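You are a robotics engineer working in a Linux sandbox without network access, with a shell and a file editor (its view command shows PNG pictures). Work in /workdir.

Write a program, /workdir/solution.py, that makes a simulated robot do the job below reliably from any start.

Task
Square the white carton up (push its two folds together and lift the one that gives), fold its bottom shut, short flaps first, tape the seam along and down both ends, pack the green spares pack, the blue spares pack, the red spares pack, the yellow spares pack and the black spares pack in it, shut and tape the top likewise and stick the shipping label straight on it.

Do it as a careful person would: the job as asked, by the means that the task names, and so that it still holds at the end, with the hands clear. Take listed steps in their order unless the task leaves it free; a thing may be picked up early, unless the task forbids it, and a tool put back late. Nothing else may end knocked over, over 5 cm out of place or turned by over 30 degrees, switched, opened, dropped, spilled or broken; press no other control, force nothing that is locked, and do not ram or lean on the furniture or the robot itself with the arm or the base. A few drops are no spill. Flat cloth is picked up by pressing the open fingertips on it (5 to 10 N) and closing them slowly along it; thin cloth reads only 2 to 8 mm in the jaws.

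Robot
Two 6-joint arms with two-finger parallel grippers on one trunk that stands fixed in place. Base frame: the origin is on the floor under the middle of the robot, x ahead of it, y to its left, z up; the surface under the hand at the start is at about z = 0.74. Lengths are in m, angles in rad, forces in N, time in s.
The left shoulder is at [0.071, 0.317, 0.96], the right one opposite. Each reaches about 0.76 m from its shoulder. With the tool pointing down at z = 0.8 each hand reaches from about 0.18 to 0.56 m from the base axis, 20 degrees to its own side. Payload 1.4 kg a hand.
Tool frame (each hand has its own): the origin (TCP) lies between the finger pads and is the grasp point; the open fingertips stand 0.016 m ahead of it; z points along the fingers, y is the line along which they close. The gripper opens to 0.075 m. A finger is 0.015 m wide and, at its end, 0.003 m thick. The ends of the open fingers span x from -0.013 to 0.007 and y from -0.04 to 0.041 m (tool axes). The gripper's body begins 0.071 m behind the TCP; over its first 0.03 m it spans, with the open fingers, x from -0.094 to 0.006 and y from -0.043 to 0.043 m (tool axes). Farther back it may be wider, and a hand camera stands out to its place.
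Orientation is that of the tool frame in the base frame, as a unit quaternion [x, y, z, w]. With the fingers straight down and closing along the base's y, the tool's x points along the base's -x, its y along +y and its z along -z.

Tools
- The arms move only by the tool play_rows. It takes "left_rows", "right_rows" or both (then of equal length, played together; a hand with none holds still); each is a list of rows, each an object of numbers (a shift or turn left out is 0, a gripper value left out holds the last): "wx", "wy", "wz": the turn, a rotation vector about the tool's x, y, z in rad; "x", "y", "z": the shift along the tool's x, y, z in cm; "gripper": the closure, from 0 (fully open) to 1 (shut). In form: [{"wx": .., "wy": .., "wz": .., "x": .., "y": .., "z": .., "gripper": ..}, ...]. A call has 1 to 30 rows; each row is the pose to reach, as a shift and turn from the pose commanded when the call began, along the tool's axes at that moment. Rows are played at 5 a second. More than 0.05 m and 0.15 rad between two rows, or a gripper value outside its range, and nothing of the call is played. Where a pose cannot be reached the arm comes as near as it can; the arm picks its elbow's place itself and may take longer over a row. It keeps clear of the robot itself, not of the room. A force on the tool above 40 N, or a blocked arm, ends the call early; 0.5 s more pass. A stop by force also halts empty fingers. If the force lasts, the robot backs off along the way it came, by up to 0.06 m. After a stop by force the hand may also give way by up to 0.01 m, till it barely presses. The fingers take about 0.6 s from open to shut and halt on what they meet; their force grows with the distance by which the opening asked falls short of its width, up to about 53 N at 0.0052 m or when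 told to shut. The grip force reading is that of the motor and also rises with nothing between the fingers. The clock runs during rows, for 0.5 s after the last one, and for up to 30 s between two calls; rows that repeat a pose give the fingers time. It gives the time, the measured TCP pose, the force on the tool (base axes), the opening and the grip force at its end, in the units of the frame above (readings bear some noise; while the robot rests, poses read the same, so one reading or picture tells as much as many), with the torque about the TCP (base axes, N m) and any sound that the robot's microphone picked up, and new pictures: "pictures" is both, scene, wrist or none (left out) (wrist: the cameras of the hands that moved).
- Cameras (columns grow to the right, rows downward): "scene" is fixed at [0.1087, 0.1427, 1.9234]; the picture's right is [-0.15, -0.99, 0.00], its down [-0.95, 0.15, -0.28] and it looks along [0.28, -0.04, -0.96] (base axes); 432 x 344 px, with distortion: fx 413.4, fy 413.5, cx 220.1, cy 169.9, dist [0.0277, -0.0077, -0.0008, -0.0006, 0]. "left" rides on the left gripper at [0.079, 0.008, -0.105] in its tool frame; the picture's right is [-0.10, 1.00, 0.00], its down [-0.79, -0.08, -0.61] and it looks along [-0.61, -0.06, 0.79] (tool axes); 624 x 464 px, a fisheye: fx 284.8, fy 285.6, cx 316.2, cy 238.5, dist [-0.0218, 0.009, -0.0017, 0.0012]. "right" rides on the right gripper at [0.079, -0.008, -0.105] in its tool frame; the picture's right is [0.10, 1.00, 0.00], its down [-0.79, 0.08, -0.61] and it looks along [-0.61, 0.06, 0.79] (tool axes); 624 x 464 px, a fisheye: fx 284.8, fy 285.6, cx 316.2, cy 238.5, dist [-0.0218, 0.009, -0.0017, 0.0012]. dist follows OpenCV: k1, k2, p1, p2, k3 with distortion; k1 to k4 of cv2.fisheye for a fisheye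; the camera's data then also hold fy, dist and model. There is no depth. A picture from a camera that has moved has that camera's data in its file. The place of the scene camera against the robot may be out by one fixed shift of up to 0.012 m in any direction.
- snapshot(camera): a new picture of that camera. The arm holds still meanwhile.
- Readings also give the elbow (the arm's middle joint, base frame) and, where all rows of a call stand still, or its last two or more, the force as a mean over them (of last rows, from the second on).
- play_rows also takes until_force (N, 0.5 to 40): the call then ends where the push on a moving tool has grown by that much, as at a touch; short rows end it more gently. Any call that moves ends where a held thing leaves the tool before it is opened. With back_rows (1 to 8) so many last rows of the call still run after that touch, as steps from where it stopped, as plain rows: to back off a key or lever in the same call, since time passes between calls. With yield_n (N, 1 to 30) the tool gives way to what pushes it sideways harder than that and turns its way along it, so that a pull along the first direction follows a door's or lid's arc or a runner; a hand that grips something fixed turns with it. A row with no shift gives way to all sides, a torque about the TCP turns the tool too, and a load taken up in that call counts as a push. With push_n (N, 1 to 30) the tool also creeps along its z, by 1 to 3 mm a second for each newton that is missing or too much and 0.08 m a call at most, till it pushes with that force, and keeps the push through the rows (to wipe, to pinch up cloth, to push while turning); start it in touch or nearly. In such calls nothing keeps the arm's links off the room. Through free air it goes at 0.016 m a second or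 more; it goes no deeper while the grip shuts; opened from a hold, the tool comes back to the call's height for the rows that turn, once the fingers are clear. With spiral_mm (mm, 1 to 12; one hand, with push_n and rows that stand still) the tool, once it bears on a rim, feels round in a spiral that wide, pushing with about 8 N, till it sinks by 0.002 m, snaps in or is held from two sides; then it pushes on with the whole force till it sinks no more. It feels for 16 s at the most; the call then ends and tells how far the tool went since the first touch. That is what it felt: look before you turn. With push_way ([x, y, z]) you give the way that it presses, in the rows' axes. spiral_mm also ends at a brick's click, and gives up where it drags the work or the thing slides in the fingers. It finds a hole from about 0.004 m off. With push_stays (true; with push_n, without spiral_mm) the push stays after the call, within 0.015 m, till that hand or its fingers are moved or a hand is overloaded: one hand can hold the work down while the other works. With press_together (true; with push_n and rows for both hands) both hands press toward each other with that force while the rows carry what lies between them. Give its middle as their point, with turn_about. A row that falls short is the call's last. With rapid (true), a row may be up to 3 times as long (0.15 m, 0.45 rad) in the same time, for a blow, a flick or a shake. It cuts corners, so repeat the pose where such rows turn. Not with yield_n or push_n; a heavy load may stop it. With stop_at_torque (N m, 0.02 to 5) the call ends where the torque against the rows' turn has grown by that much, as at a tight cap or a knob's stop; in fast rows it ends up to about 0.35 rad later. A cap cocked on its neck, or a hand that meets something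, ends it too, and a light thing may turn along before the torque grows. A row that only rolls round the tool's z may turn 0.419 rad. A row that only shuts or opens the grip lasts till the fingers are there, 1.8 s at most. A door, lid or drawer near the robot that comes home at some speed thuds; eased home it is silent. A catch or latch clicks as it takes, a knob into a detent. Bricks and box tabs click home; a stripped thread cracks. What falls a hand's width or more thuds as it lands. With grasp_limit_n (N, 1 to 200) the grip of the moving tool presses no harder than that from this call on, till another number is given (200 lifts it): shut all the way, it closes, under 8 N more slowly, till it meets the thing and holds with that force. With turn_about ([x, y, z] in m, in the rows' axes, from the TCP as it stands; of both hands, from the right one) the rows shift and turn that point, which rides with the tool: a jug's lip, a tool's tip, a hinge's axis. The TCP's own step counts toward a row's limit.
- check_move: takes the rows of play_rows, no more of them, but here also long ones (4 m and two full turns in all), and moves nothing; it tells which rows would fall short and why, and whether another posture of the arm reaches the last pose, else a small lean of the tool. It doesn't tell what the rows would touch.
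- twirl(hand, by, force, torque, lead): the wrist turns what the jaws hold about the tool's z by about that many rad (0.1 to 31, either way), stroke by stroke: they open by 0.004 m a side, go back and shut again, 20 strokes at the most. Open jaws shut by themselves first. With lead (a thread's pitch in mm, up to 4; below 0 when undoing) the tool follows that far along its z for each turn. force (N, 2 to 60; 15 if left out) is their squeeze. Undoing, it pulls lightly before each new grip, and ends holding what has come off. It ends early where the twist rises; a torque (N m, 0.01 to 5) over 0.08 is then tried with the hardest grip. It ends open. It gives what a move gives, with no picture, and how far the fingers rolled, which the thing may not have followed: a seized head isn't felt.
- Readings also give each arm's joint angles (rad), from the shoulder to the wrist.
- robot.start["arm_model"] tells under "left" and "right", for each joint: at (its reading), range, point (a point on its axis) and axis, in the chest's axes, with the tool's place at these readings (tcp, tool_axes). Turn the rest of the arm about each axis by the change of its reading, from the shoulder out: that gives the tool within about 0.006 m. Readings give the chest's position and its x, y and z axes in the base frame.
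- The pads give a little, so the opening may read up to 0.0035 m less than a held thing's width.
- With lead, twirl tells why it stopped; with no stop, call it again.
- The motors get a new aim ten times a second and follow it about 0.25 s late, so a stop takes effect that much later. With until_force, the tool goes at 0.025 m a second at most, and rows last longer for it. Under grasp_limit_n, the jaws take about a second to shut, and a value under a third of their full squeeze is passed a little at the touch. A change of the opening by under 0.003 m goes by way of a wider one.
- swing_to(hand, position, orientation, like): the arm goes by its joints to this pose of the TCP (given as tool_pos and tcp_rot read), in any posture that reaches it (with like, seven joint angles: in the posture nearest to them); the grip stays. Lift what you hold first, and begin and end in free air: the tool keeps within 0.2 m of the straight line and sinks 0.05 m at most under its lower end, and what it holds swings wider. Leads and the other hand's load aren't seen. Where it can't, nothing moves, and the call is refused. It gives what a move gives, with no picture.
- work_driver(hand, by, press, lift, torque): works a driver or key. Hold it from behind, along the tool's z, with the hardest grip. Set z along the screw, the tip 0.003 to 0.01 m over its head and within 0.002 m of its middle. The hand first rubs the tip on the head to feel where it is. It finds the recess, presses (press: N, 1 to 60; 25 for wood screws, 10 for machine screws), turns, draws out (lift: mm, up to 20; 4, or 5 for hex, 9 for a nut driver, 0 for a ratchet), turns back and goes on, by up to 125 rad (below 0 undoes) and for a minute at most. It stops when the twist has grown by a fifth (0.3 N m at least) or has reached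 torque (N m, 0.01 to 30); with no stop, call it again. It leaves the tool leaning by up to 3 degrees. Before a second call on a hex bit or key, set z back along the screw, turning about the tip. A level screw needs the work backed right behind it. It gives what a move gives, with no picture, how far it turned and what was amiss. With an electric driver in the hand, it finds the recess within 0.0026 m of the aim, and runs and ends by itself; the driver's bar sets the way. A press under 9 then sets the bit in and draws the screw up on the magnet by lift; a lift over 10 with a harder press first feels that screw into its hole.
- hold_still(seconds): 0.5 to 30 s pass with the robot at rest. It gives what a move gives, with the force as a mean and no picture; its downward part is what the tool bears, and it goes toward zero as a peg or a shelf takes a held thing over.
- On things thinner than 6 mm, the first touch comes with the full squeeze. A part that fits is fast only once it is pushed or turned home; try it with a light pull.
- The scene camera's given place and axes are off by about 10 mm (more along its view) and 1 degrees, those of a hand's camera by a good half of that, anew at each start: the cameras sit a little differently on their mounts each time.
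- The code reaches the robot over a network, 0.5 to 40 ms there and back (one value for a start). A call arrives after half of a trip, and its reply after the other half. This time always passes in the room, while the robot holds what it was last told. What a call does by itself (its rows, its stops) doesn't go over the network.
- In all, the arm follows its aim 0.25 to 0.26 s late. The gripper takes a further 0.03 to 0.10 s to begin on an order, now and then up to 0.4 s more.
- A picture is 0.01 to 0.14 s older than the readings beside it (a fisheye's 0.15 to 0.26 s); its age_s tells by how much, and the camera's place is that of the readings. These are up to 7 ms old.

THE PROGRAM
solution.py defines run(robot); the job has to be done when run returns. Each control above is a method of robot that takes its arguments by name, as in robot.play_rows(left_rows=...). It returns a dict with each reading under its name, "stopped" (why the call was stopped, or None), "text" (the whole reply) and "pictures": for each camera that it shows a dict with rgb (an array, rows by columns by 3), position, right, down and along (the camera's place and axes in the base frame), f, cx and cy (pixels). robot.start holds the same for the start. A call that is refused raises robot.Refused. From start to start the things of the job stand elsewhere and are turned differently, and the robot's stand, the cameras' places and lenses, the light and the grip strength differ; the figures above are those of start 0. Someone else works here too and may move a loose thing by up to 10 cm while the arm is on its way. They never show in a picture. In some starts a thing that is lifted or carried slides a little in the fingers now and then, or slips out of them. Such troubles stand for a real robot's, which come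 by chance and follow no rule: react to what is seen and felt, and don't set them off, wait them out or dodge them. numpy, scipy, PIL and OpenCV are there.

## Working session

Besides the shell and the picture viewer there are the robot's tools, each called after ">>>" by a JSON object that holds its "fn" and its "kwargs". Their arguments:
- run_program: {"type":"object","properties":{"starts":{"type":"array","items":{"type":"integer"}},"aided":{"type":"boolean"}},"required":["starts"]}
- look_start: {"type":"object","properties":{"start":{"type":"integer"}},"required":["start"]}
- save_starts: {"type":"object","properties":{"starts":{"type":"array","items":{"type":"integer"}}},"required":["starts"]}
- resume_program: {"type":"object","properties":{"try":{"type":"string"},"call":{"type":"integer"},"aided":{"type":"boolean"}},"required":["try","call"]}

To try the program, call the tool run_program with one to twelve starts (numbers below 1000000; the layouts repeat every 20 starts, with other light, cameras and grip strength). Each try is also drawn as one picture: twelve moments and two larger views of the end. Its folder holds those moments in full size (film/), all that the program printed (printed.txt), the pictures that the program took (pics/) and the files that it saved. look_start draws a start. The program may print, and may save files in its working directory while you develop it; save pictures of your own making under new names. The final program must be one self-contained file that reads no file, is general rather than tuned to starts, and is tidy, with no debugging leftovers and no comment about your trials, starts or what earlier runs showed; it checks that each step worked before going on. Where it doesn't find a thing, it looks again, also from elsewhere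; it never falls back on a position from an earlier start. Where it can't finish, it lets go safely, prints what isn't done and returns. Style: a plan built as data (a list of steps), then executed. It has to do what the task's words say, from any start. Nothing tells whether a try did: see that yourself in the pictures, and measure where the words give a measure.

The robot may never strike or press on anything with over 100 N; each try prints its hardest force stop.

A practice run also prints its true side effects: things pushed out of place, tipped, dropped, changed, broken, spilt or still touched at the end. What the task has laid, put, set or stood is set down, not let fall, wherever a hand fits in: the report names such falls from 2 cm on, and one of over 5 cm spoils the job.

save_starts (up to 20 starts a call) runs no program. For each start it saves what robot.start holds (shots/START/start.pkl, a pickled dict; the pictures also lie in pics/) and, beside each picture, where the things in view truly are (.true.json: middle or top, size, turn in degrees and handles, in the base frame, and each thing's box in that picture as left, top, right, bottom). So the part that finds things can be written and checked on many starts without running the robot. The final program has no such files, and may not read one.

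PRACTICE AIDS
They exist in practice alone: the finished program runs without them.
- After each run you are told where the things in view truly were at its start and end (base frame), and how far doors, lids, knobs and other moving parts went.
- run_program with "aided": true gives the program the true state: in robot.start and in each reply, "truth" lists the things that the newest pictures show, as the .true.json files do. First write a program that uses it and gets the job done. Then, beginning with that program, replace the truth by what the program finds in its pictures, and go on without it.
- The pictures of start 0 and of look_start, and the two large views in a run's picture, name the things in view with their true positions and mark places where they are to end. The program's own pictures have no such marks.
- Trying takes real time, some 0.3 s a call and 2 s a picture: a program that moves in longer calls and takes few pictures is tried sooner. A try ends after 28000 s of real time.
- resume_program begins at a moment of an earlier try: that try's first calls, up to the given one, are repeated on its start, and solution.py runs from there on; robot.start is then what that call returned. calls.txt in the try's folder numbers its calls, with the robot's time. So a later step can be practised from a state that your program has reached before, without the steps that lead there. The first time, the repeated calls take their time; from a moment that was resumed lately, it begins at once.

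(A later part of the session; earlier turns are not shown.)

>>> {"fn": "run_program", "kwargs": {"starts": [103,109,112,114,115,116,117,118,119,122], "aided": true}}

```text
start 103: the program ran to its end; ended at 1103 s after 538 calls; force stops 0; side effects: none; picture: runs/111_start103/film.png
truly, at the start (base frame, m): white carton middle [0.352, 0.189, 0.742], turned -90.0 degrees; spares pack middle [0.381, 0.397, 0.76], turned -114.0 degrees; white carton inside top [0.307, 0.188, 0.828], turned -90.0 degrees; spares pack middle [0.284, 0.377, 0.756], turned 81.0 degrees; spares pack middle [0.508, 0.479, 0.753], turned 25.0 degrees; spares pack middle [0.318, 0.532, 0.755], turned 76.0 degrees; spares pack middle [0.526, 0.184, 0.752], turned -98.0 degrees; shipping label middle [0.406, -0.4, 0.815], turned -109.0 degrees; white carton back bottom flap middle [0.259, 0.018, 0.752], turned to 0.0 degrees (shut 90.0, open 0.0); white carton back wall middle [0.353, 0.019, 0.752], turned to 178.0 degrees (shut 90.0, open 0.0); white carton left bottom flap middle [0.262, 0.223, 0.749], turned to 0.0 degrees (shut 90.0, open 0.0); white carton back top flap middle [0.447, 0.02, 0.752], turned to 0.0 degrees (shut 90.0, open 0.0); white carton front bottom flap middle [0.258, 0.188, 0.742], turned to 0.0 degrees (shut 90.0, open 0.0); white carton left wall middle [0.352, 0.224, 0.749], turned to 2.0 degrees (shut 90.0, open 0.0); white carton left top flap middle [0.441, 0.225, 0.749], turned to 0.0 degrees (shut 90.0, open 0.0); red tape gun middle [0.363, -0.206, 0.769], turned 2.0 degrees
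truly, at the end (base frame, m): white carton middle [0.567, 0.046, 0.792], turned -91.0 degrees; shipping label middle [0.437, 0.049, 0.845], turned 0.0 degrees; label feeder middle [0.431, -0.408, 0.777], turned -109.0 degrees; red tape gun middle [0.366, -0.206, 0.769], turned 4.0 degrees; white carton left top flap middle [0.482, 0.123, 0.839], turned to 89.9 degrees (shut 90.0, open 0.0); white carton left wall middle [0.482, 0.166, 0.792], turned to 88.5 degrees (shut 90.0, open 0.0); white carton back top flap middle [0.437, 0.043, 0.843], turned to 90.2 degrees (shut 90.0, open 0.0); white carton back wall middle [0.394, 0.043, 0.792], turned to 91.5 degrees (shut 90.0, open 0.0); white carton right wall middle [0.479, -0.077, 0.792], turned to 88.5 degrees (shut 90.0, open 0.0); white carton right top flap middle [0.479, -0.034, 0.839], turned to 89.9 degrees (shut 90.0, open 0.0); white carton front top flap middle [0.524, 0.046, 0.843], turned to 90.1 degrees (shut 90.0, open 0.0)
truly, parts that move: white carton back bottom flap turns from 90 (shut) to 0 (open) degrees: 0 at the start, -0.2 to 90.3 on the way, 90 at the end; white carton back wall turns from 90 (shut) to 0 (open) degrees: 178 at the start, 46 to 178 on the way, 91.5 at the end; white carton left bottom flap turns from 90 (shut) to 0 (open) degrees: 0 at the start, -0.2 to 132.5 on the way, 89.7 at the end; white carton back top flap turns from 90 (shut) to 0 (open) degrees: 0 at the start, 0 to 90.3 on the way, 90.2 at the end; white carton front bottom flap turns from 90 (shut) to 0 (open) degrees: 0 at the start, -0.5 to 90.3 on the way, 90 at the end; white carton left wall turns from 90 (shut) to 0 (open) degrees: 2 at the start, 2 to 104.1 on the way, 88.5 at the end; white carton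 left top flap turns from 90 (shut) to 0 (open) degrees: 0 at the start, -0.3 to 115 on the way, 89.9 at the end; white carton front top flap turns from 90 (shut) to 0 (open) degrees: 0 at the start, -3.2 to 90.3 on the way, 90.1 at the end
55 74 85 106 150 161 174 187 215 257 268 279 298 316 332 361 378 392 405 435 475 486 495 514 523 537 538 t 1103.3 real 1793

start 109: the program ran to its end; ended at 1138 s after 553 calls; force stops 0; side effects: none; picture: runs/111_start109/film.png
truly, at the start (base frame, m): spares pack middle [0.358, 0.436, 0.76], turned 116.0 degrees; white carton inside top [0.294, 0.23, 0.828], turned -93.0 degrees; spares pack middle [0.623, 0.438, 0.756], turned 4.0 degrees; spares pack middle [0.527, 0.545, 0.753], turned 138.0 degrees; spares pack middle [0.331, 0.624, 0.755], turned 76.0 degrees; spares pack middle [0.528, 0.251, 0.752], turned 32.0 degrees; shipping label middle [0.465, -0.347, 0.815], turned -70.0 degrees; white carton back bottom flap middle [0.236, 0.063, 0.752], turned to 0.0 degrees (shut 90.0, open 0.0); white carton back wall middle [0.33, 0.059, 0.752], turned to 178.0 degrees (shut 90.0, open 0.0); white carton back top flap middle [0.424, 0.054, 0.752], turned to 0.0 degrees (shut 90.0, open 0.0); white carton left bottom flap middle [0.25, 0.268, 0.749], turned to 0.0 degrees (shut 90.0, open 0.0); white carton left wall middle [0.34, 0.263, 0.749], turned to 2.0 degrees (shut 90.0, open 0.0); white carton front bottom flap middle [0.245, 0.233, 0.742], turned to 0.0 degrees (shut 90.0, open 0.0); red tape gun middle [0.413, -0.156, 0.769], turned 2.0 degrees; white carton left top flap middle [0.43, 0.259, 0.749], turned to 0.0 degrees (shut 90.0, open 0.0); white carton front top flap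 middle [0.432, 0.224, 0.742], turned to 0.0 degrees (shut 90.0, open 0.0)
truly, at the end (base frame, m): white carton middle [0.511, 0.085, 0.792], turned -91.0 degrees; shipping label middle [0.383, 0.092, 0.845], turned -1.0 degrees; white carton left top flap middle [0.426, 0.162, 0.839], turned to 89.9 degrees (shut 90.0, open 0.0); white carton left wall middle [0.426, 0.206, 0.792], turned to 88.2 degrees (shut 90.0, open 0.0); white carton back top flap middle [0.38, 0.082, 0.843], turned to 90.2 degrees (shut 90.0, open 0.0); label feeder middle [0.49, -0.338, 0.777], turned -70.0 degrees; white carton back wall middle [0.337, 0.082, 0.792], turned to 91.8 degrees (shut 90.0, open 0.0); red tape gun middle [0.412, -0.156, 0.769], turned 4.0 degrees; white carton front top flap middle [0.468, 0.086, 0.843], turned to 90.1 degrees (shut 90.0, open 0.0); white carton right wall middle [0.422, -0.038, 0.792], turned to 88.2 degrees (shut 90.0, open 0.0); white carton right top flap middle [0.422, 0.005, 0.839], turned to 89.9 degrees (shut 90.0, open 0.0)
truly, parts that move: white carton back bottom flap turns from 90 (shut) to 0 (open) degrees: 0 at the start, 0 to 90.3 on the way, 90 at the end; white carton back wall turns from 90 (shut) to 0 (open) degrees: 178 at the start, 45 to 178 on the way, 91.8 at the end; white carton back top flap turns from 90 (shut) to 0 (open) degrees: 0 at the start, 0 to 90.3 on the way, 90.2 at the end; white carton left bottom flap turns from 90 (shut) to 0 (open) degrees: 0 at the start, -0.7 to 134.7 on the way, 89.7 at the end; white carton left wall turns from 90 (shut) to 0 (open) degrees: 2 at the start, 2 to 104.6 on the way, 88.2 at the end; white carton front bottom flap turns from 90 (shut) to 0 (open) degrees: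 0 at the start, 0 to 90.3 on the way, 90 at the end; white carton left top flap turns from 90 (shut) to 0 (open) degrees: 0 at the start, -0.1 to 126.2 on the way, 89.9 at the end; white carton front top flap turns from 90 (shut) to 0 (open) degrees: 0 at the start, -3.3 to 90.3 on the way, 90.1 at the end
55 76 87 109 154 165 178 191 220 262 273 284 304 320 348 377 395 408 421 449 489 500 511 529 538 552 553 t 1138.4 real 2008

start 112: the program ran to its end; ended at 1178 s after 598 calls; force stops 0; side effects: none; picture: runs/111_start112/film.png
truly, at the start (base frame, m): white carton middle [0.443, 0.034, 0.742], turned -104.0 degrees; spares pack middle [0.336, 0.244, 0.76], turned -137.0 degrees; white carton inside top [0.4, 0.045, 0.828], turned -104.0 degrees; spares pack middle [0.618, 0.227, 0.756], turned -146.0 degrees; spares pack middle [0.673, 0.117, 0.753], turned -49.0 degrees; spares pack middle [0.508, 0.221, 0.755], turned -60.0 degrees; spares pack middle [0.475, 0.342, 0.752], turned -31.0 degrees; shipping label middle [0.563, -0.516, 0.815], turned -123.0 degrees; white carton back bottom flap middle [0.311, -0.108, 0.752], turned to 0.0 degrees (shut 90.0, open 0.0); white carton right bottom flap middle [0.306, -0.143, 0.745], turned to -0.0 degrees (shut 90.0, open 0.0); white carton front bottom flap middle [0.352, 0.057, 0.742], turned to 0.0 degrees (shut 90.0, open 0.0); white carton left bottom flap middle [0.364, 0.09, 0.749], turned to 0.0 degrees (shut 90.0, open 0.0); white carton back wall middle [0.402, -0.13, 0.752], turned to 178.0 degrees (shut 90.0, open 0.0); white carton left wall middle [0.452, 0.069, 0.749], turned to 2.0 degrees (shut 90.0, open 0.0); white carton back top flap middle [0.493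, -0.153, 0.752], turned to 0.0 degrees (shut 90.0, open 0.0); white carton front top flap middle [0.534, 0.012, 0.742], turned to 0.0 degrees (shut 90.0, open 0.0)
truly, at the end (base frame, m): white carton middle [0.515, 0.003, 0.792], turned -91.0 degrees; shipping label middle [0.387, 0.008, 0.845], turned -3.0 degrees; red tape gun middle [0.476, -0.359, 0.769], turned 3.0 degrees; white carton left wall middle [0.431, 0.124, 0.792], turned to 88.0 degrees (shut 90.0, open 0.0); white carton right wall middle [0.425, -0.119, 0.792], turned to 88.0 degrees (shut 90.0, open 0.0); white carton right top flap middle [0.425, -0.076, 0.839], turned to 89.9 degrees (shut 90.0, open 0.0); white carton left top flap middle [0.432, 0.081, 0.839], turned to 89.9 degrees (shut 90.0, open 0.0); white carton back top flap middle [0.385, 0.001, 0.843], turned to 90.1 degrees (shut 90.0, open 0.0); white carton back wall middle [0.341, 0.002, 0.792], turned to 92.0 degrees (shut 90.0, open 0.0); white carton front top flap middle [0.472, 0.004, 0.843], turned to 90.1 degrees (shut 90.0, open 0.0); label feeder middle [0.585, -0.53, 0.777], turned -123.0 degrees
truly, parts that move: white carton back bottom flap turns from 90 (shut) to 0 (open) degrees: 0 at the start, 0 to 90.3 on the way, 90 at the end; white carton right bottom flap turns from 90 (shut) to 0 (open) degrees: -0 at the start, -0 to 136.7 on the way, 89.7 at the end; white carton front bottom flap turns from 90 (shut) to 0 (open) degrees: 0 at the start, 0 to 90.3 on the way, 90 at the end; white carton left bottom flap turns from 90 (shut) to 0 (open) degrees: 0 at the start, -0.4 to 134 on the way, 89.7 at the end; white carton back wall turns from 90 (shut) to 0 (open) degrees: 178 at the start, 45 to 178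 on the way, 92 at the end; white carton left wall turns from 90 (shut) to 0 (open) degrees: 2 at the start, 2 to 104.8 on the way, 88 at the end; white carton back top flap turns from 90 (shut) to 0 (open) degrees: 0 at the start, 0 to 90.3 on the way, 90.1 at the end; white carton front top flap turns from 90 (shut) to 0 (open) degrees: 0 at the start, -2.7 to 90.3 on the way, 90.1 at the end
55 74 85 156 209 220 234 247 276 318 329 340 360 376 394 412 439 453 466 494 535 546 556 574 583 597 598 t 1177.5 real 1957

start 114: the program ran to its end; ended at 1226 s after 607 calls; force stops 0; side effects: none; picture: runs/111_start114/film.png
truly, at the start (base frame, m): white carton middle [0.401, 0.047, 0.742], turned -83.0 degrees; spares pack middle [0.748, 0.166, 0.76], turned 138.0 degrees; white carton inside top [0.357, 0.042, 0.828], turned -83.0 degrees; spares pack middle [0.435, 0.371, 0.756], turned 169.0 degrees; spares pack middle [0.497, 0.252, 0.753], turned -84.0 degrees; spares pack middle [0.663, 0.379, 0.755], turned -27.0 degrees; spares pack middle [0.674, 0.27, 0.752], turned 68.0 degrees; shipping label middle [0.682, -0.541, 0.815], turned -65.0 degrees; white carton back bottom flap middle [0.327, -0.132, 0.752], turned to 0.0 degrees (shut 90.0, open 0.0); white carton front bottom flap middle [0.308, 0.037, 0.742], turned to 0.0 degrees (shut 90.0, open 0.0); white carton left bottom flap middle [0.308, 0.072, 0.749], turned to 0.0 degrees (shut 90.0, open 0.0); white carton left wall middle [0.397, 0.082, 0.749], turned to 2.0 degrees (shut 90.0, open 0.0); white carton back wall middle [0.42, -0.121, 0.752], turned to 178.0 degrees (shut 90.0, open 0.0); white carton left top flap middle [0.486, 0.093, 0.749], turned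 to 0.0 degrees (shut 90.0, open 0.0); white carton front top flap middle [0.494, 0.058, 0.742], turned to 0.0 degrees (shut 90.0, open 0.0); white carton back top flap middle [0.514, -0.111, 0.752], turned to 0.0 degrees (shut 90.0, open 0.0)
truly, at the end (base frame, m): white carton middle [0.515, 0.004, 0.792], turned -91.0 degrees; shipping label middle [0.385, 0.002, 0.845], turned -2.0 degrees; white carton left wall middle [0.43, 0.125, 0.792], turned to 88.3 degrees (shut 90.0, open 0.0); white carton right wall middle [0.426, -0.119, 0.792], turned to 88.3 degrees (shut 90.0, open 0.0); white carton left top flap middle [0.43, 0.082, 0.839], turned to 89.9 degrees (shut 90.0, open 0.0); white carton right top flap middle [0.426, -0.076, 0.839], turned to 89.9 degrees (shut 90.0, open 0.0); red tape gun middle [0.509, -0.357, 0.769], turned 3.0 degrees; white carton back top flap middle [0.384, 0.001, 0.843], turned to 90.2 degrees (shut 90.0, open 0.0); white carton back wall middle [0.341, 0.002, 0.792], turned to 91.7 degrees (shut 90.0, open 0.0); white carton front top flap middle [0.472, 0.005, 0.843], turned to 90.1 degrees (shut 90.0, open 0.0)
truly, parts that move: white carton back bottom flap turns from 90 (shut) to 0 (open) degrees: 0 at the start, 0 to 90.3 on the way, 90 at the end; white carton front bottom flap turns from 90 (shut) to 0 (open) degrees: 0 at the start, 0 to 90.3 on the way, 90 at the end; white carton left bottom flap turns from 90 (shut) to 0 (open) degrees: 0 at the start, -1 to 133.7 on the way, 89.7 at the end; white carton left wall turns from 90 (shut) to 0 (open) degrees: 2 at the start, 2 to 102.8 on the way, 88.3 at the end; white carton back wall turns from 90 (shut) to 0 (open) degrees: 178 at the start, 46.3 to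 178 on the way, 91.7 at the end; white carton left top flap turns from 90 (shut) to 0 (open) degrees: 0 at the start, -0.6 to 126.2 on the way, 89.9 at the end; white carton front top flap turns from 90 (shut) to 0 (open) degrees: 0 at the start, -5.8 to 90.3 on the way, 90.1 at the end; white carton back top flap turns from 90 (shut) to 0 (open) degrees: 0 at the start, -0.9 to 90.3 on the way, 90.2 at the end
55 74 85 168 214 225 239 252 280 322 333 344 363 380 398 432 449 462 475 503 544 555 565 583 592 606 607 t 1226.3 real 1900

start 115: the program ran to its end; ended at 911 s after 513 calls; force stops 2, the hardest at 40 N; side effects: none; picture: runs/111_start115/film.png
truly, at the start (base frame, m): spares pack middle [0.693, 0.422, 0.76], turned 67.0 degrees; white carton inside top [0.367, 0.297, 0.828], turned -91.0 degrees; spares pack middle [0.31, 0.481, 0.756], turned -108.0 degrees; spares pack middle [0.536, 0.522, 0.753], turned 97.0 degrees; spares pack middle [0.351, 0.591, 0.755], turned -114.0 degrees; spares pack middle [0.44, 0.543, 0.752], turned 7.0 degrees; shipping label middle [0.694, -0.191, 0.815], turned -110.0 degrees; white carton back bottom flap middle [0.315, 0.128, 0.752], turned to 0.0 degrees (shut 90.0, open 0.0); white carton back wall middle [0.408, 0.126, 0.752], turned to 178.0 degrees (shut 90.0, open 0.0); white carton back top flap middle [0.502, 0.125, 0.752], turned to 0.0 degrees (shut 90.0, open 0.0); white carton front bottom flap middle [0.318, 0.298, 0.742], turned to 0.0 degrees (shut 90.0, open 0.0); red tape gun middle [0.463, -0.156, 0.769], turned 2.0 degrees; white carton left bottom flap middle [0.322, 0.333, 0.749], turned to 0.0 degrees (shut 90.0, open 0.0); white carton left wall middle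 [0.412, 0.331, 0.749], turned to 2.0 degrees (shut 90.0, open 0.0); white carton front top flap middle [0.505, 0.294, 0.742], turned to 0.0 degrees (shut 90.0, open 0.0); white carton left top flap middle [0.502, 0.33, 0.749], turned to 0.0 degrees (shut 90.0, open 0.0)
truly, at the end (base frame, m): white carton middle [0.367, -0.058, 0.876], turned -76.0 degrees; spares pack middle [0.693, 0.422, 0.76], turned 67.0 degrees; white carton inside top [0.451, -0.037, 0.921], turned -76.0 degrees; spares pack middle [0.31, 0.481, 0.756], turned -108.0 degrees; spares pack middle [0.536, 0.522, 0.753], turned 97.0 degrees; spares pack middle [0.351, 0.591, 0.755], turned -114.0 degrees; spares pack middle [0.44, 0.543, 0.752], turned 7.0 degrees; shipping label middle [0.694, -0.191, 0.815], turned -110.0 degrees; white carton left wall middle [0.422, 0.081, 0.876], turned to 89.9 degrees (shut 90.0, open 0.0); white carton right bottom flap middle [0.47, -0.114, 0.925], turned to 87.5 degrees (shut 90.0, open 0.0); white carton right wall middle [0.481, -0.156, 0.876], turned to 89.9 degrees (shut 90.0, open 0.0); white carton left bottom flap middle [0.432, 0.039, 0.925], turned to 87.5 degrees (shut 90.0, open 0.0); white carton front bottom flap middle [0.4, -0.05, 0.953], turned to 52.7 degrees (shut 90.0, open 0.0); white carton left top flap middle [0.422, 0.081, 0.787], turned to -0.1 degrees (shut 90.0, open 0.0); white carton right top flap middle [0.48, -0.155, 0.787], turned to 0.5 degrees (shut 90.0, open 0.0); white carton back bottom flap middle [0.502, -0.025, 0.953], turned to 52.6 degrees (shut 90.0, open 0.0)
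truly, parts that move: white carton back bottom flap turns from 90 (shut) to 0 (open) degrees: 0 at the start, -0.1 to 90.3 on the way, 52.6 at the end; white carton back wall turns from 90 (shut) to 0 (open) degrees: 178 at the start, 46.7 to 178 on the way, 90.1 at the end; white carton back top flap turns from 90 (shut) to 0 (open) degrees: 0 at the start, 0 to 1.3 on the way, 1.3 at the end; white carton front bottom flap turns from 90 (shut) to 0 (open) degrees: 0 at the start, -0.8 to 90.3 on the way, 52.7 at the end; white carton left bottom flap turns from 90 (shut) to 0 (open) degrees: 0 at the start, 0 to 134.5 on the way, 87.5 at the end; white carton left wall turns from 90 (shut) to 0 (open) degrees: 2 at the start, 2 to 104.1 on the way, 89.9 at the end; white carton front top flap turns from 90 (shut) to 0 (open) degrees: 0 at the start, -0.3 to 1.7 on the way, 0.7 at the end; white carton left top flap turns from 90 (shut) to 0 (open) degrees: 0 at the start, -0.1 to 0 on the way, -0.1 at the end
55 76 88 88 TROUBLE 121 4 the move was stopped: stopped in row 16 (left hand): the force on the tool passed its limit at 40 N (the readings are from after the stop); the commanded pose is now the measured one
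159 170 183 197 225 TROUBLE 240 9 the tape gun has turned in the fingers
TROUBLE 295 9 the tape gun has turned in the fingers
TROUBLE 350 9 the tape gun has turned in the fingers
TROUBLE 404 9 the tape gun has turned in the fingers
TROUBLE 455 9 the move was stopped: stopped in row 27 (left hand): the force on the tool passed its limit at 40 N (the readings are from after the stop); the commanded pose is now the measured one
Trouble: the gun is not in the right hand.

 ['tape_seam:318', 'ready_gun:93'] Trouble('there is no place to lay the tape gun aside')
t 911.1 real 1565

start 116: the program ran to its end; ended at 1388 s after 686 calls; force stops 1, the hardest at 40 N; side effects: none; picture: runs/111_start116/film.png
truly, at the start (base frame, m): white carton middle [0.476, 0.16, 0.742], turned -70.0 degrees; spares pack middle [0.686, 0.369, 0.76], turned 11.0 degrees; white carton inside top [0.434, 0.145, 0.828], turned -70.0 degrees; spares pack middle [0.485, 0.375, 0.756], turned -86.0 degrees; spares pack middle [0.682, 0.24, 0.753], turned -3.0 degrees; spares pack middle [0.391, 0.522, 0.755], turned -72.0 degrees; spares pack middle [0.704, 0.141, 0.752], turned 159.0 degrees; shipping label middle [0.635, -0.356, 0.815], turned -96.0 degrees; white carton back bottom flap middle [0.445, -0.031, 0.752], turned to 0.0 degrees (shut 90.0, open 0.0); white carton front bottom flap middle [0.388, 0.128, 0.742], turned to 0.0 degrees (shut 90.0, open 0.0); white carton left bottom flap middle [0.38, 0.163, 0.749], turned to 0.0 degrees (shut 90.0, open 0.0); white carton left wall middle [0.464, 0.193, 0.749], turned to 2.0 degrees (shut 90.0, open 0.0); white carton back wall middle [0.534, 0.0, 0.752], turned to 178.0 degrees (shut 90.0,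 open 0.0); white carton left top flap middle [0.549, 0.224, 0.749], turned to 0.0 degrees (shut 90.0, open 0.0); red tape gun middle [0.513, -0.206, 0.769], turned 2.0 degrees; white carton front top flap middle [0.564, 0.192, 0.742], turned to 0.0 degrees (shut 90.0, open 0.0)
truly, at the end (base frame, m): white carton middle [0.508, 0.002, 0.792], turned -92.0 degrees; shipping label middle [0.378, 0.009, 0.845], turned -3.0 degrees; white carton right wall middle [0.418, -0.12, 0.792], turned to 87.9 degrees (shut 90.0, open 0.0); white carton left wall middle [0.425, 0.123, 0.792], turned to 87.9 degrees (shut 90.0, open 0.0); white carton right top flap middle [0.418, -0.077, 0.839], turned to 89.9 degrees (shut 90.0, open 0.0); white carton left top flap middle [0.425, 0.08, 0.839], turned to 89.9 degrees (shut 90.0, open 0.0); white carton back top flap middle [0.378, 0.0, 0.843], turned to 90.2 degrees (shut 90.0, open 0.0); red tape gun middle [0.521, -0.207, 0.769], turned 3.0 degrees; white carton back wall middle [0.335, 0.001, 0.792], turned to 92.1 degrees (shut 90.0, open 0.0); white carton front top flap middle [0.465, 0.003, 0.843], turned to 90.1 degrees (shut 90.0, open 0.0)
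truly, parts that move: white carton back bottom flap turns from 90 (shut) to 0 (open) degrees: 0 at the start, 0 to 90.3 on the way, 90 at the end; white carton front bottom flap turns from 90 (shut) to 0 (open) degrees: 0 at the start, 0 to 90.3 on the way, 90 at the end; white carton left bottom flap turns from 90 (shut) to 0 (open) degrees: 0 at the start, 0 to 134.4 on the way, 89.7 at the end; white carton left wall turns from 90 (shut) to 0 (open) degrees: 2 at the start, 2 to 104.8 on the way, 87.9 at the end; white carton back wall turns from 90 (shut) to 0 (open) degrees: 178 at the start, 45.1 to 178 on the way, 92.1 at the end; white carton left top flap turns from 90 (shut) to 0 (open) degrees: 0 at the start, 0 to 126.2 on the way, 89.9 at the end; white carton front top flap turns from 90 (shut) to 0 (open) degrees: 0 at the start, -4.7 to 90.3 on the way, 90.1 at the end; white carton back top flap turns from 90 (shut) to 0 (open) degrees: 0 at the start, 0 to 90.3 on the way, 90.2 at the end
55 74 85 170 TROUBLE 201 4 the move was stopped: stopped in row 11 (left hand): the force on the tool passed its limit at 40 N (the readings are from after the stop); the commanded pose is now the measured one
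241 252 267 280 308 TROUBLE 334 9 the move was stopped: the arm would meet the other arm
402 413 424 444 TROUBLE 450 13 the blue was not where it had been
468 484 501 527 541 554 582 622 633 643 661 670 685 686 t 1387.5 real 2234

start 117: the program ran to its end; ended at 1167 s after 586 calls; force stops 0; side effects: none; picture: runs/111_start117/film.png
truly, at the start (base frame, m): white carton middle [0.391, 0.057, 0.742], turned -82.0 degrees; spares pack middle [0.561, 0.27, 0.76], turned 7.0 degrees; white carton inside top [0.347, 0.05, 0.828], turned -82.0 degrees; spares pack middle [0.33, 0.349, 0.756], turned 180.0 degrees; spares pack middle [0.537, 0.373, 0.753], turned 146.0 degrees; spares pack middle [0.471, 0.262, 0.755], turned 79.0 degrees; spares pack middle [0.353, 0.268, 0.752], turned 124.0 degrees; shipping label middle [0.667, -0.457, 0.815], turned -125.0 degrees; white carton front bottom flap middle [0.298, 0.043, 0.742], turned to 0.0 degrees (shut 90.0, open 0.0); white carton left bottom flap middle [0.297, 0.078, 0.749], turned to 0.0 degrees (shut 90.0, open 0.0); white carton back bottom flap middle [0.323, -0.125, 0.752], turned to 0.0 degrees (shut 90.0, open 0.0); white carton left wall middle [0.386, 0.092, 0.749], turned to 2.0 degrees (shut 90.0, open 0.0); white carton back wall middle [0.416, -0.111, 0.752], turned to 178.0 degrees (shut 90.0, open 0.0); white carton front top flap middle [0.484, 0.071, 0.742], turned to 0.0 degrees (shut 90.0, open 0.0); white carton left top flap middle [0.475, 0.105, 0.749], turned to 0.0 degrees (shut 90.0, open 0.0); white carton back top flap middle [0.509, -0.097, 0.752], turned to 0.0 degrees (shut 90.0, open 0.0)
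truly, at the end (base frame, m): white carton middle [0.51, 0.003, 0.792], turned -92.0 degrees; shipping label middle [0.383, 0.008, 0.845], turned -3.0 degrees; red tape gun middle [0.465, -0.308, 0.769], turned 3.0 degrees; white carton right wall middle [0.42, -0.119, 0.792], turned to 87.8 degrees (shut 90.0, open 0.0); white carton left wall middle [0.427, 0.125, 0.792], turned to 87.8 degrees (shut 90.0, open 0.0); white carton left top flap middle [0.427, 0.081, 0.839], turned to 89.9 degrees (shut 90.0, open 0.0); white carton right top flap middle [0.419, -0.076, 0.839], turned to 89.9 degrees (shut 90.0, open 0.0); white carton back top flap middle [0.379, 0.001, 0.843], turned to 90.1 degrees (shut 90.0, open 0.0); white carton back wall middle [0.336, 0.002, 0.792], turned to 92.2 degrees (shut 90.0, open 0.0); white carton front top flap middle [0.467, 0.004, 0.843], turned to 90.1 degrees (shut 90.0, open 0.0)
truly, parts that move: white carton front bottom flap turns from 90 (shut) to 0 (open) degrees: 0 at the start, 0 to 90.3 on the way, 90 at the end; white carton left bottom flap turns from 90 (shut) to 0 (open) degrees: 0 at the start, -0.9 to 131.4 on the way, 89.7 at the end; white carton back bottom flap turns from 90 (shut) to 0 (open) degrees: 0 at the start, 0 to 90.3 on the way, 90 at the end; white carton left wall turns from 90 (shut) to 0 (open) degrees: 2 at the start, 2 to 104.6 on the way, 87.8 at the end; white carton back wall turns from 90 (shut) to 0 (open) degrees: 178 at the start, 45 to 178 on the way, 92.2 at the end; white carton front top flap turns from 90 (shut) to 0 (open) degrees: 0 at the start, -1.4 to 90.3 on the way, 90.1 at the end; white carton left top flap turns from 90 (shut) to 0 (open) degrees: 0 at the start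, -0.7 to 123.4 on the way, 89.9 at the end; white carton back top flap turns from 90 (shut) to 0 (open) degrees: 0 at the start, 0 to 90.3 on the way, 90.1 at the end
55 76 87 127 173 184 197 210 238 280 291 302 320 336 TROUBLE 350 14 the move was stopped: stopped in row 14 (left hand): the held thing left the tool; the commanded pose is now the measured one
385 401 427 440 453 482 523 534 544 562 571 585 586 t 1166.5 real 2013

start 118: the program ran to its end; ended at 1079 s after 545 calls; force stops 0; side effects: none; picture: runs/111_start118/film.png
truly, at the start (base frame, m): white carton middle [0.35, 0.09, 0.742], turned -90.0 degrees; spares pack middle [0.594, 0.286, 0.76], turned 3.0 degrees; white carton inside top [0.305, 0.09, 0.828], turned -90.0 degrees; spares pack middle [0.391, 0.357, 0.756], turned 162.0 degrees; spares pack middle [0.32, 0.471, 0.753], turned -152.0 degrees; spares pack middle [0.238, 0.257, 0.755], turned -50.0 degrees; spares pack middle [0.516, 0.392, 0.752], turned -65.0 degrees; shipping label middle [0.455, -0.455, 0.815], turned -90.0 degrees; white carton back bottom flap middle [0.256, -0.08, 0.752], turned to 0.0 degrees (shut 90.0, open 0.0); white carton front bottom flap middle [0.256, 0.09, 0.742], turned to 0.0 degrees (shut 90.0, open 0.0); white carton back wall middle [0.35, -0.08, 0.752], turned to 178.0 degrees (shut 90.0, open 0.0); white carton left bottom flap middle [0.26, 0.125, 0.749], turned to 0.0 degrees (shut 90.0, open 0.0); white carton left wall middle [0.35, 0.125, 0.749], turned to 2.0 degrees (shut 90.0, open 0.0); white carton back top flap middle [0.444, -0.08, 0.752], turned to 0.0 degrees (shut 90.0, open 0.0); white carton front top flap middle [0.444, 0.09, 0.742], turned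 to 0.0 degrees (shut 90.0, open 0.0); white carton left top flap middle [0.44, 0.125, 0.749], turned to 0.0 degrees (shut 90.0, open 0.0)
truly, at the end (base frame, m): white carton middle [0.513, 0.003, 0.792], turned -92.0 degrees; shipping label middle [0.381, 0.007, 0.845], turned -3.0 degrees; red tape gun middle [0.368, -0.307, 0.769], turned 2.0 degrees; white carton right wall middle [0.422, -0.119, 0.792], turned to 87.9 degrees (shut 90.0, open 0.0); label feeder middle [0.481, -0.455, 0.777], turned -90.0 degrees; white carton left wall middle [0.43, 0.124, 0.792], turned to 87.9 degrees (shut 90.0, open 0.0); white carton right top flap middle [0.422, -0.076, 0.839], turned to 89.8 degrees (shut 90.0, open 0.0); white carton left top flap middle [0.43, 0.081, 0.839], turned to 89.8 degrees (shut 90.0, open 0.0); white carton back top flap middle [0.383, 0.001, 0.843], turned to 90.1 degrees (shut 90.0, open 0.0); white carton back wall middle [0.339, 0.002, 0.792], turned to 92.1 degrees (shut 90.0, open 0.0); white carton front top flap middle [0.47, 0.004, 0.843], turned to 90.1 degrees (shut 90.0, open 0.0)
truly, parts that move: white carton back bottom flap turns from 90 (shut) to 0 (open) degrees: 0 at the start, -1.5 to 90.3 on the way, 90 at the end; white carton front bottom flap turns from 90 (shut) to 0 (open) degrees: 0 at the start, -1.5 to 90.3 on the way, 90 at the end; white carton back wall turns from 90 (shut) to 0 (open) degrees: 178 at the start, 45 to 178 on the way, 92.1 at the end; white carton left bottom flap turns from 90 (shut) to 0 (open) degrees: 0 at the start, -0.1 to 129.4 on the way, 89.7 at the end; white carton left wall turns from 90 (shut) to 0 (open) degrees: 2 at the start, 2 to 104.4 on the way, 87.9 at the end; white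 carton back top flap turns from 90 (shut) to 0 (open) degrees: 0 at the start, 0 to 90.3 on the way, 90.1 at the end; white carton front top flap turns from 90 (shut) to 0 (open) degrees: 0 at the start, -3.9 to 90.3 on the way, 90.1 at the end; white carton left top flap turns from 90 (shut) to 0 (open) degrees: 0 at the start, -0.4 to 114.9 on the way, 89.8 at the end
55 73 84 95 145 156 170 183 211 252 263 274 310 328 344 370 387 400 413 441 482 493 503 521 530 544 545 t 1078.6 real 1881

start 119: the program ran to its end; ended at 787 s after 479 calls; force stops 0; side effects: ship carton back bottom is still touched; ship carton front bottom is still touched; ship gun is still touched; picture: runs/111_start119/film.png
truly, at the start (base frame, m): white carton middle [0.4, 0.14, 0.742], turned -90.0 degrees; spares pack middle [0.382, 0.518, 0.76], turned -97.0 degrees; white carton inside top [0.355, 0.14, 0.828], turned -90.0 degrees; spares pack middle [0.264, 0.4, 0.756], turned -23.0 degrees; spares pack middle [0.488, 0.441, 0.753], turned -74.0 degrees; spares pack middle [0.598, 0.386, 0.755], turned 80.0 degrees; spares pack middle [0.48, 0.308, 0.752], turned 174.0 degrees; shipping label middle [0.505, -0.405, 0.815], turned -90.0 degrees; white carton back bottom flap middle [0.306, -0.03, 0.752], turned to 0.0 degrees (shut 90.0, open 0.0); white carton back wall middle [0.4, -0.03, 0.752], turned to 178.0 degrees (shut 90.0, open 0.0); white carton front bottom flap middle [0.306, 0.14, 0.742], turned to 0.0 degrees (shut 90.0, open 0.0); white carton left bottom flap middle [0.31, 0.175, 0.749], turned to 0.0 degrees (shut 90.0, open 0.0); white carton left wall middle [0.4, 0.175, 0.749], turned to 2.0 degrees (shut 90.0, open 0.0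); white carton back top flap middle [0.494, -0.03, 0.752], turned to 0.0 degrees (shut 90.0, open 0.0); white carton front top flap middle [0.494, 0.14, 0.742], turned to 0.0 degrees (shut 90.0, open 0.0); white carton left top flap middle [0.49, 0.175, 0.749], turned to 0.0 degrees (shut 90.0, open 0.0)
truly, at the end (base frame, m): white carton middle [0.364, -0.068, 0.876], turned -82.0 degrees; spares pack middle [0.382, 0.518, 0.76], turned -97.0 degrees; white carton inside top [0.45, -0.056, 0.921], turned -82.0 degrees; spares pack middle [0.264, 0.4, 0.756], turned -23.0 degrees; spares pack middle [0.488, 0.441, 0.753], turned -74.0 degrees; spares pack middle [0.598, 0.386, 0.755], turned 80.0 degrees; spares pack middle [0.478, 0.55, 0.752], turned 91.0 degrees; shipping label middle [0.505, -0.405, 0.815], turned -90.0 degrees; white carton left bottom flap middle [0.439, 0.022, 0.923], turned to 90.0 degrees (shut 90.0, open 0.0); white carton left wall middle [0.432, 0.065, 0.876], turned to 90.0 degrees (shut 90.0, open 0.0); red tape gun middle [0.486, -0.29, 1.053], turned 99.0 degrees; white carton front bottom flap middle [0.407, -0.062, 0.927], turned to 90.3 degrees (shut 90.0, open 0.0); white carton back bottom flap middle [0.493, -0.05, 0.927], turned to 90.3 degrees (shut 90.0, open 0.0); white carton back wall middle [0.536, -0.043, 0.876], turned to 90.0 degrees (shut 90.0, open 0.0); white carton left top flap middle [0.432, 0.065, 0.786], turned to -0.1 degrees (shut 90.0, open 0.0); white carton right bottom flap middle [0.461, -0.134, 0.923], turned to 90.0 degrees (shut 90.0, open 0.0)
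truly, parts that move: white carton back bottom flap turns from 90 (shut) to 0 (open) degrees: 0 at the start, 0 to 90.3 on the way, 90.3 at the end; white carton back wall turns from 90 (shut) to 0 (open) degrees: 178 at the start, 45 to 178 on the way, 90 at the end; white carton front bottom flap turns from 90 (shut) to 0 (open) degrees: 0 at the start, 0 to 90.3 on the way, 90.3 at the end; white carton left bottom flap turns from 90 (shut) to 0 (open) degrees: 0 at the start, -0.7 to 130.7 on the way, 90 at the end; white carton left wall turns from 90 (shut) to 0 (open) degrees: 2 at the start, 2 to 103.9 on the way, 90 at the end; white carton back top flap turns from 90 (shut) to 0 (open) degrees: 0 at the start, 0 to 0.1 on the way, 0.1 at the end; white carton front top flap turns from 90 (shut) to 0 (open) degrees: 0 at the start, -0.3 to 1.8 on the way, 1.6 at the end; white carton left top flap turns from 90 (shut) to 0 (open) degrees: 0 at the start, -0.1 to 0 on the way, -0.1 at the end
55 74 85 96 145 156 169 182 210 TROUBLE 224 9 the tape gun has turned in the fingers
TROUBLE 278 9 the tape gun has turned in the fingers
TROUBLE 332 9 the tape gun has turned in the fingers
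TROUBLE 386 9 the tape gun has turned in the fingers
TROUBLE 425 9 the tape gun has turned in the fingers

 ['tape_seam:333', 'aim_gun:290'] Trouble('the tape gun has turned in the fingers')
t 787.1 real 1425

start 122: the program ran to its end; ended at 1379 s after 661 calls; force stops 0; side effects: none; picture: runs/111_start122/film.png
truly, at the start (base frame, m): white carton middle [0.315, 0.277, 0.742], turned -70.0 degrees; spares pack middle [0.421, 0.562, 0.76], turned -155.0 degrees; white carton inside top [0.274, 0.261, 0.828], turned -70.0 degrees; spares pack middle [0.294, 0.673, 0.756], turned 10.0 degrees; spares pack middle [0.522, 0.347, 0.753], turned 129.0 degrees; spares pack middle [0.214, 0.456, 0.755], turned 88.0 degrees; spares pack middle [0.564, 0.203, 0.752], turned -30.0 degrees; shipping label middle [0.352, -0.317, 0.815], turned -89.0 degrees; white carton back bottom flap middle [0.287, 0.085, 0.752], turned to 0.0 degrees (shut 90.0, open 0.0); white carton back wall middle [0.375, 0.118, 0.752], turned to 178.0 degrees (shut 90.0, open 0.0); red tape gun middle [0.363, -0.156, 0.769], turned 2.0 degrees; white carton back top flap middle [0.463, 0.15, 0.752], turned to 0.0 degrees (shut 90.0, open 0.0); white carton front bottom flap middle [0.228, 0.244, 0.742], turned to 0.0 degrees (shut 90.0, open 0.0); white carton left bottom flap middle [0.219, 0.278, 0.749], turned to 0.0 degrees (shut 90.0, open 0.0); white carton left wall middle [0.303, 0.31, 0.749], turned to 2.0 degrees (shut 90.0, open 0.0); white carton front top flap middle [0.403, 0.31, 0.742], turned to 0.0 degrees (shut 90.0, open 0.0)
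truly, at the end (base frame, m): white carton middle [0.57, 0.083, 0.792], turned -91.0 degrees; shipping label middle [0.441, 0.079, 0.845], turned 0.0 degrees; label feeder middle [0.378, -0.316, 0.777], turned -89.0 degrees; red tape gun middle [0.268, -0.242, 0.769], turned 103.0 degrees; white carton left top flap middle [0.486, 0.161, 0.839], turned to 89.9 degrees (shut 90.0, open 0.0); white carton left wall middle [0.485, 0.204, 0.792], turned to 88.3 degrees (shut 90.0, open 0.0); white carton back top flap middle [0.439, 0.08, 0.843], turned to 90.2 degrees (shut 90.0, open 0.0); white carton back wall middle [0.396, 0.081, 0.792], turned to 91.7 degrees (shut 90.0, open 0.0); white carton front top flap middle [0.527, 0.083, 0.843], turned to 90.1 degrees (shut 90.0, open 0.0); white carton right wall middle [0.481, -0.04, 0.792], turned to 88.3 degrees (shut 90.0, open 0.0); white carton right top flap middle [0.48, 0.003, 0.839], turned to 89.9 degrees (shut 90.0, open 0.0)
truly, parts that move: white carton back bottom flap turns from 90 (shut) to 0 (open) degrees: 0 at the start, 0 to 90.3 on the way, 90 at the end; white carton back wall turns from 90 (shut) to 0 (open) degrees: 178 at the start, 45.5 to 178 on the way, 91.7 at the end; white carton back top flap turns from 90 (shut) to 0 (open) degrees: 0 at the start, 0 to 90.3 on the way, 90.2 at the end; white carton front bottom flap turns from 90 (shut) to 0 (open) degrees: 0 at the start, 0 to 90.3 on the way, 90 at the end; white carton left bottom flap turns from 90 (shut) to 0 (open) degrees: 0 at the start, -0.6 to 133.5 on the way, 89.7 at the end; white carton left wall turns from 90 (shut) to 0 (open) degrees: 2 at the start, 2 to 103 on the way, 88.3 at the end; white carton front top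 flap turns from 90 (shut) to 0 (open) degrees: 0 at the start, -4.1 to 90.3 on the way, 90.1 at the end; white carton left top flap turns from 90 (shut) to 0 (open) degrees: 0 at the start, -0.9 to 126.2 on the way, 89.9 at the end
55 76 88 130 187 198 211 225 253 293 304 315 335 351 369 397 413 426 439 468 TROUBLE 516 20 the tape does not cover the seam and both ends
581 TROUBLE 585 21 the carton was not where it had been
604 615 633 642 TROUBLE 649 25 the move was stopped: stopped in row 13 (right hand): the arm was blocked (arm near the robot's body); the commanded pose is now the measured one
TROUBLE 660 25 the gun was not where it had been
TROUBLE 661 25 the tape gun is not back at its place
TROUBLE 661 25 the tape gun is not back at its place
TROUBLE 661 25 the tape gun is not back at its place

 ['return_gun:274'] Trouble('the tape gun is not back at its place')
t 1378.7 real 2335
```

```bash
cd /workdir; ls; ls runs 2>/dev/null | tail -15; wc -l src/*.py; cat w/ro.py
```

```text
pics
runs
shots
solution.py
src
start0
w
110_start110
110_start111
110_start112
110_start113
110_start95
111_start103
111_start109
111_start112
111_start114
111_start115
111_start116
111_start117
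111_start118
111_start119
111_start122
   105 src/a_base.py
    79 src/b_body.py
   205 src/b_rig.py
    29 src/c_cam.py
   181 src/d_see.py
    61 src/dev.py
    75 src/dev2.py
   235 src/e_world.py
   177 src/f_plan.py
   208 src/g_eyes.py
   195 src/h_poses.py
   172 src/i_layout.py
   131 src/j_job.py
   274 src/k_table.py
   353 src/l_carton.py
    66 src/m_label.py
    52 src/n_run.py
  2598 total
from rp import *
import re
from multiprocessing import Pool
def cases(name):
    R=Run(name); out=[]
    L=open(R.d+'/trace.txt').read().split('\n')
    for i,l in enumerate(L):
        if 'roller' in l:
            n=int(re.match(r'#(\d+)',L[i-1]).group(1)); s=min(k for k in R.file if k>n); out.append((s,'roll:' in L[i-1]))
    return R,out
def true_x(T):
    g=T['red tape gun']; I=T['inside']; top=standing(*I['top'][:2],rad(wrap(I['yaw']+90,180)),0.926 if I['top'][2]>.85 else .843)
    h,c=top.local(g['handles'][0]),top.local(g['centre']); v=unit(c-h); a=np.arctan2(v[1],-v[2])+rad(10.4)
    return (h+.232*np.array([v[0],np.sin(a),-np.cos(a)])+.03*np.array([0,np.cos(a),np.sin(a)]))[0]
def one(name):
    R,cs=cases(name); o=name
    for s,late in cs:
        j=R.job(s); v=R.view(j,s)
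        o+=' %d:%.0f/%.0f/%.0f'%(s,1000*np.array(j.eyes.roller_offset(j.left,(TAPE_UP if late else TAPE_SIGHT)[-1][0]),float),1000*true_x(R.truth(s)),1000*true_x(R.truth(s+(9 if late else 2))))
    return o
if __name__=='__main__':
    for o in Pool(4).map(one,[os.path.basename(d) for a in sys.argv[1:] for d in sorted(glob.glob(f'/workdir/runs/{a}*'))]): print(o)
```

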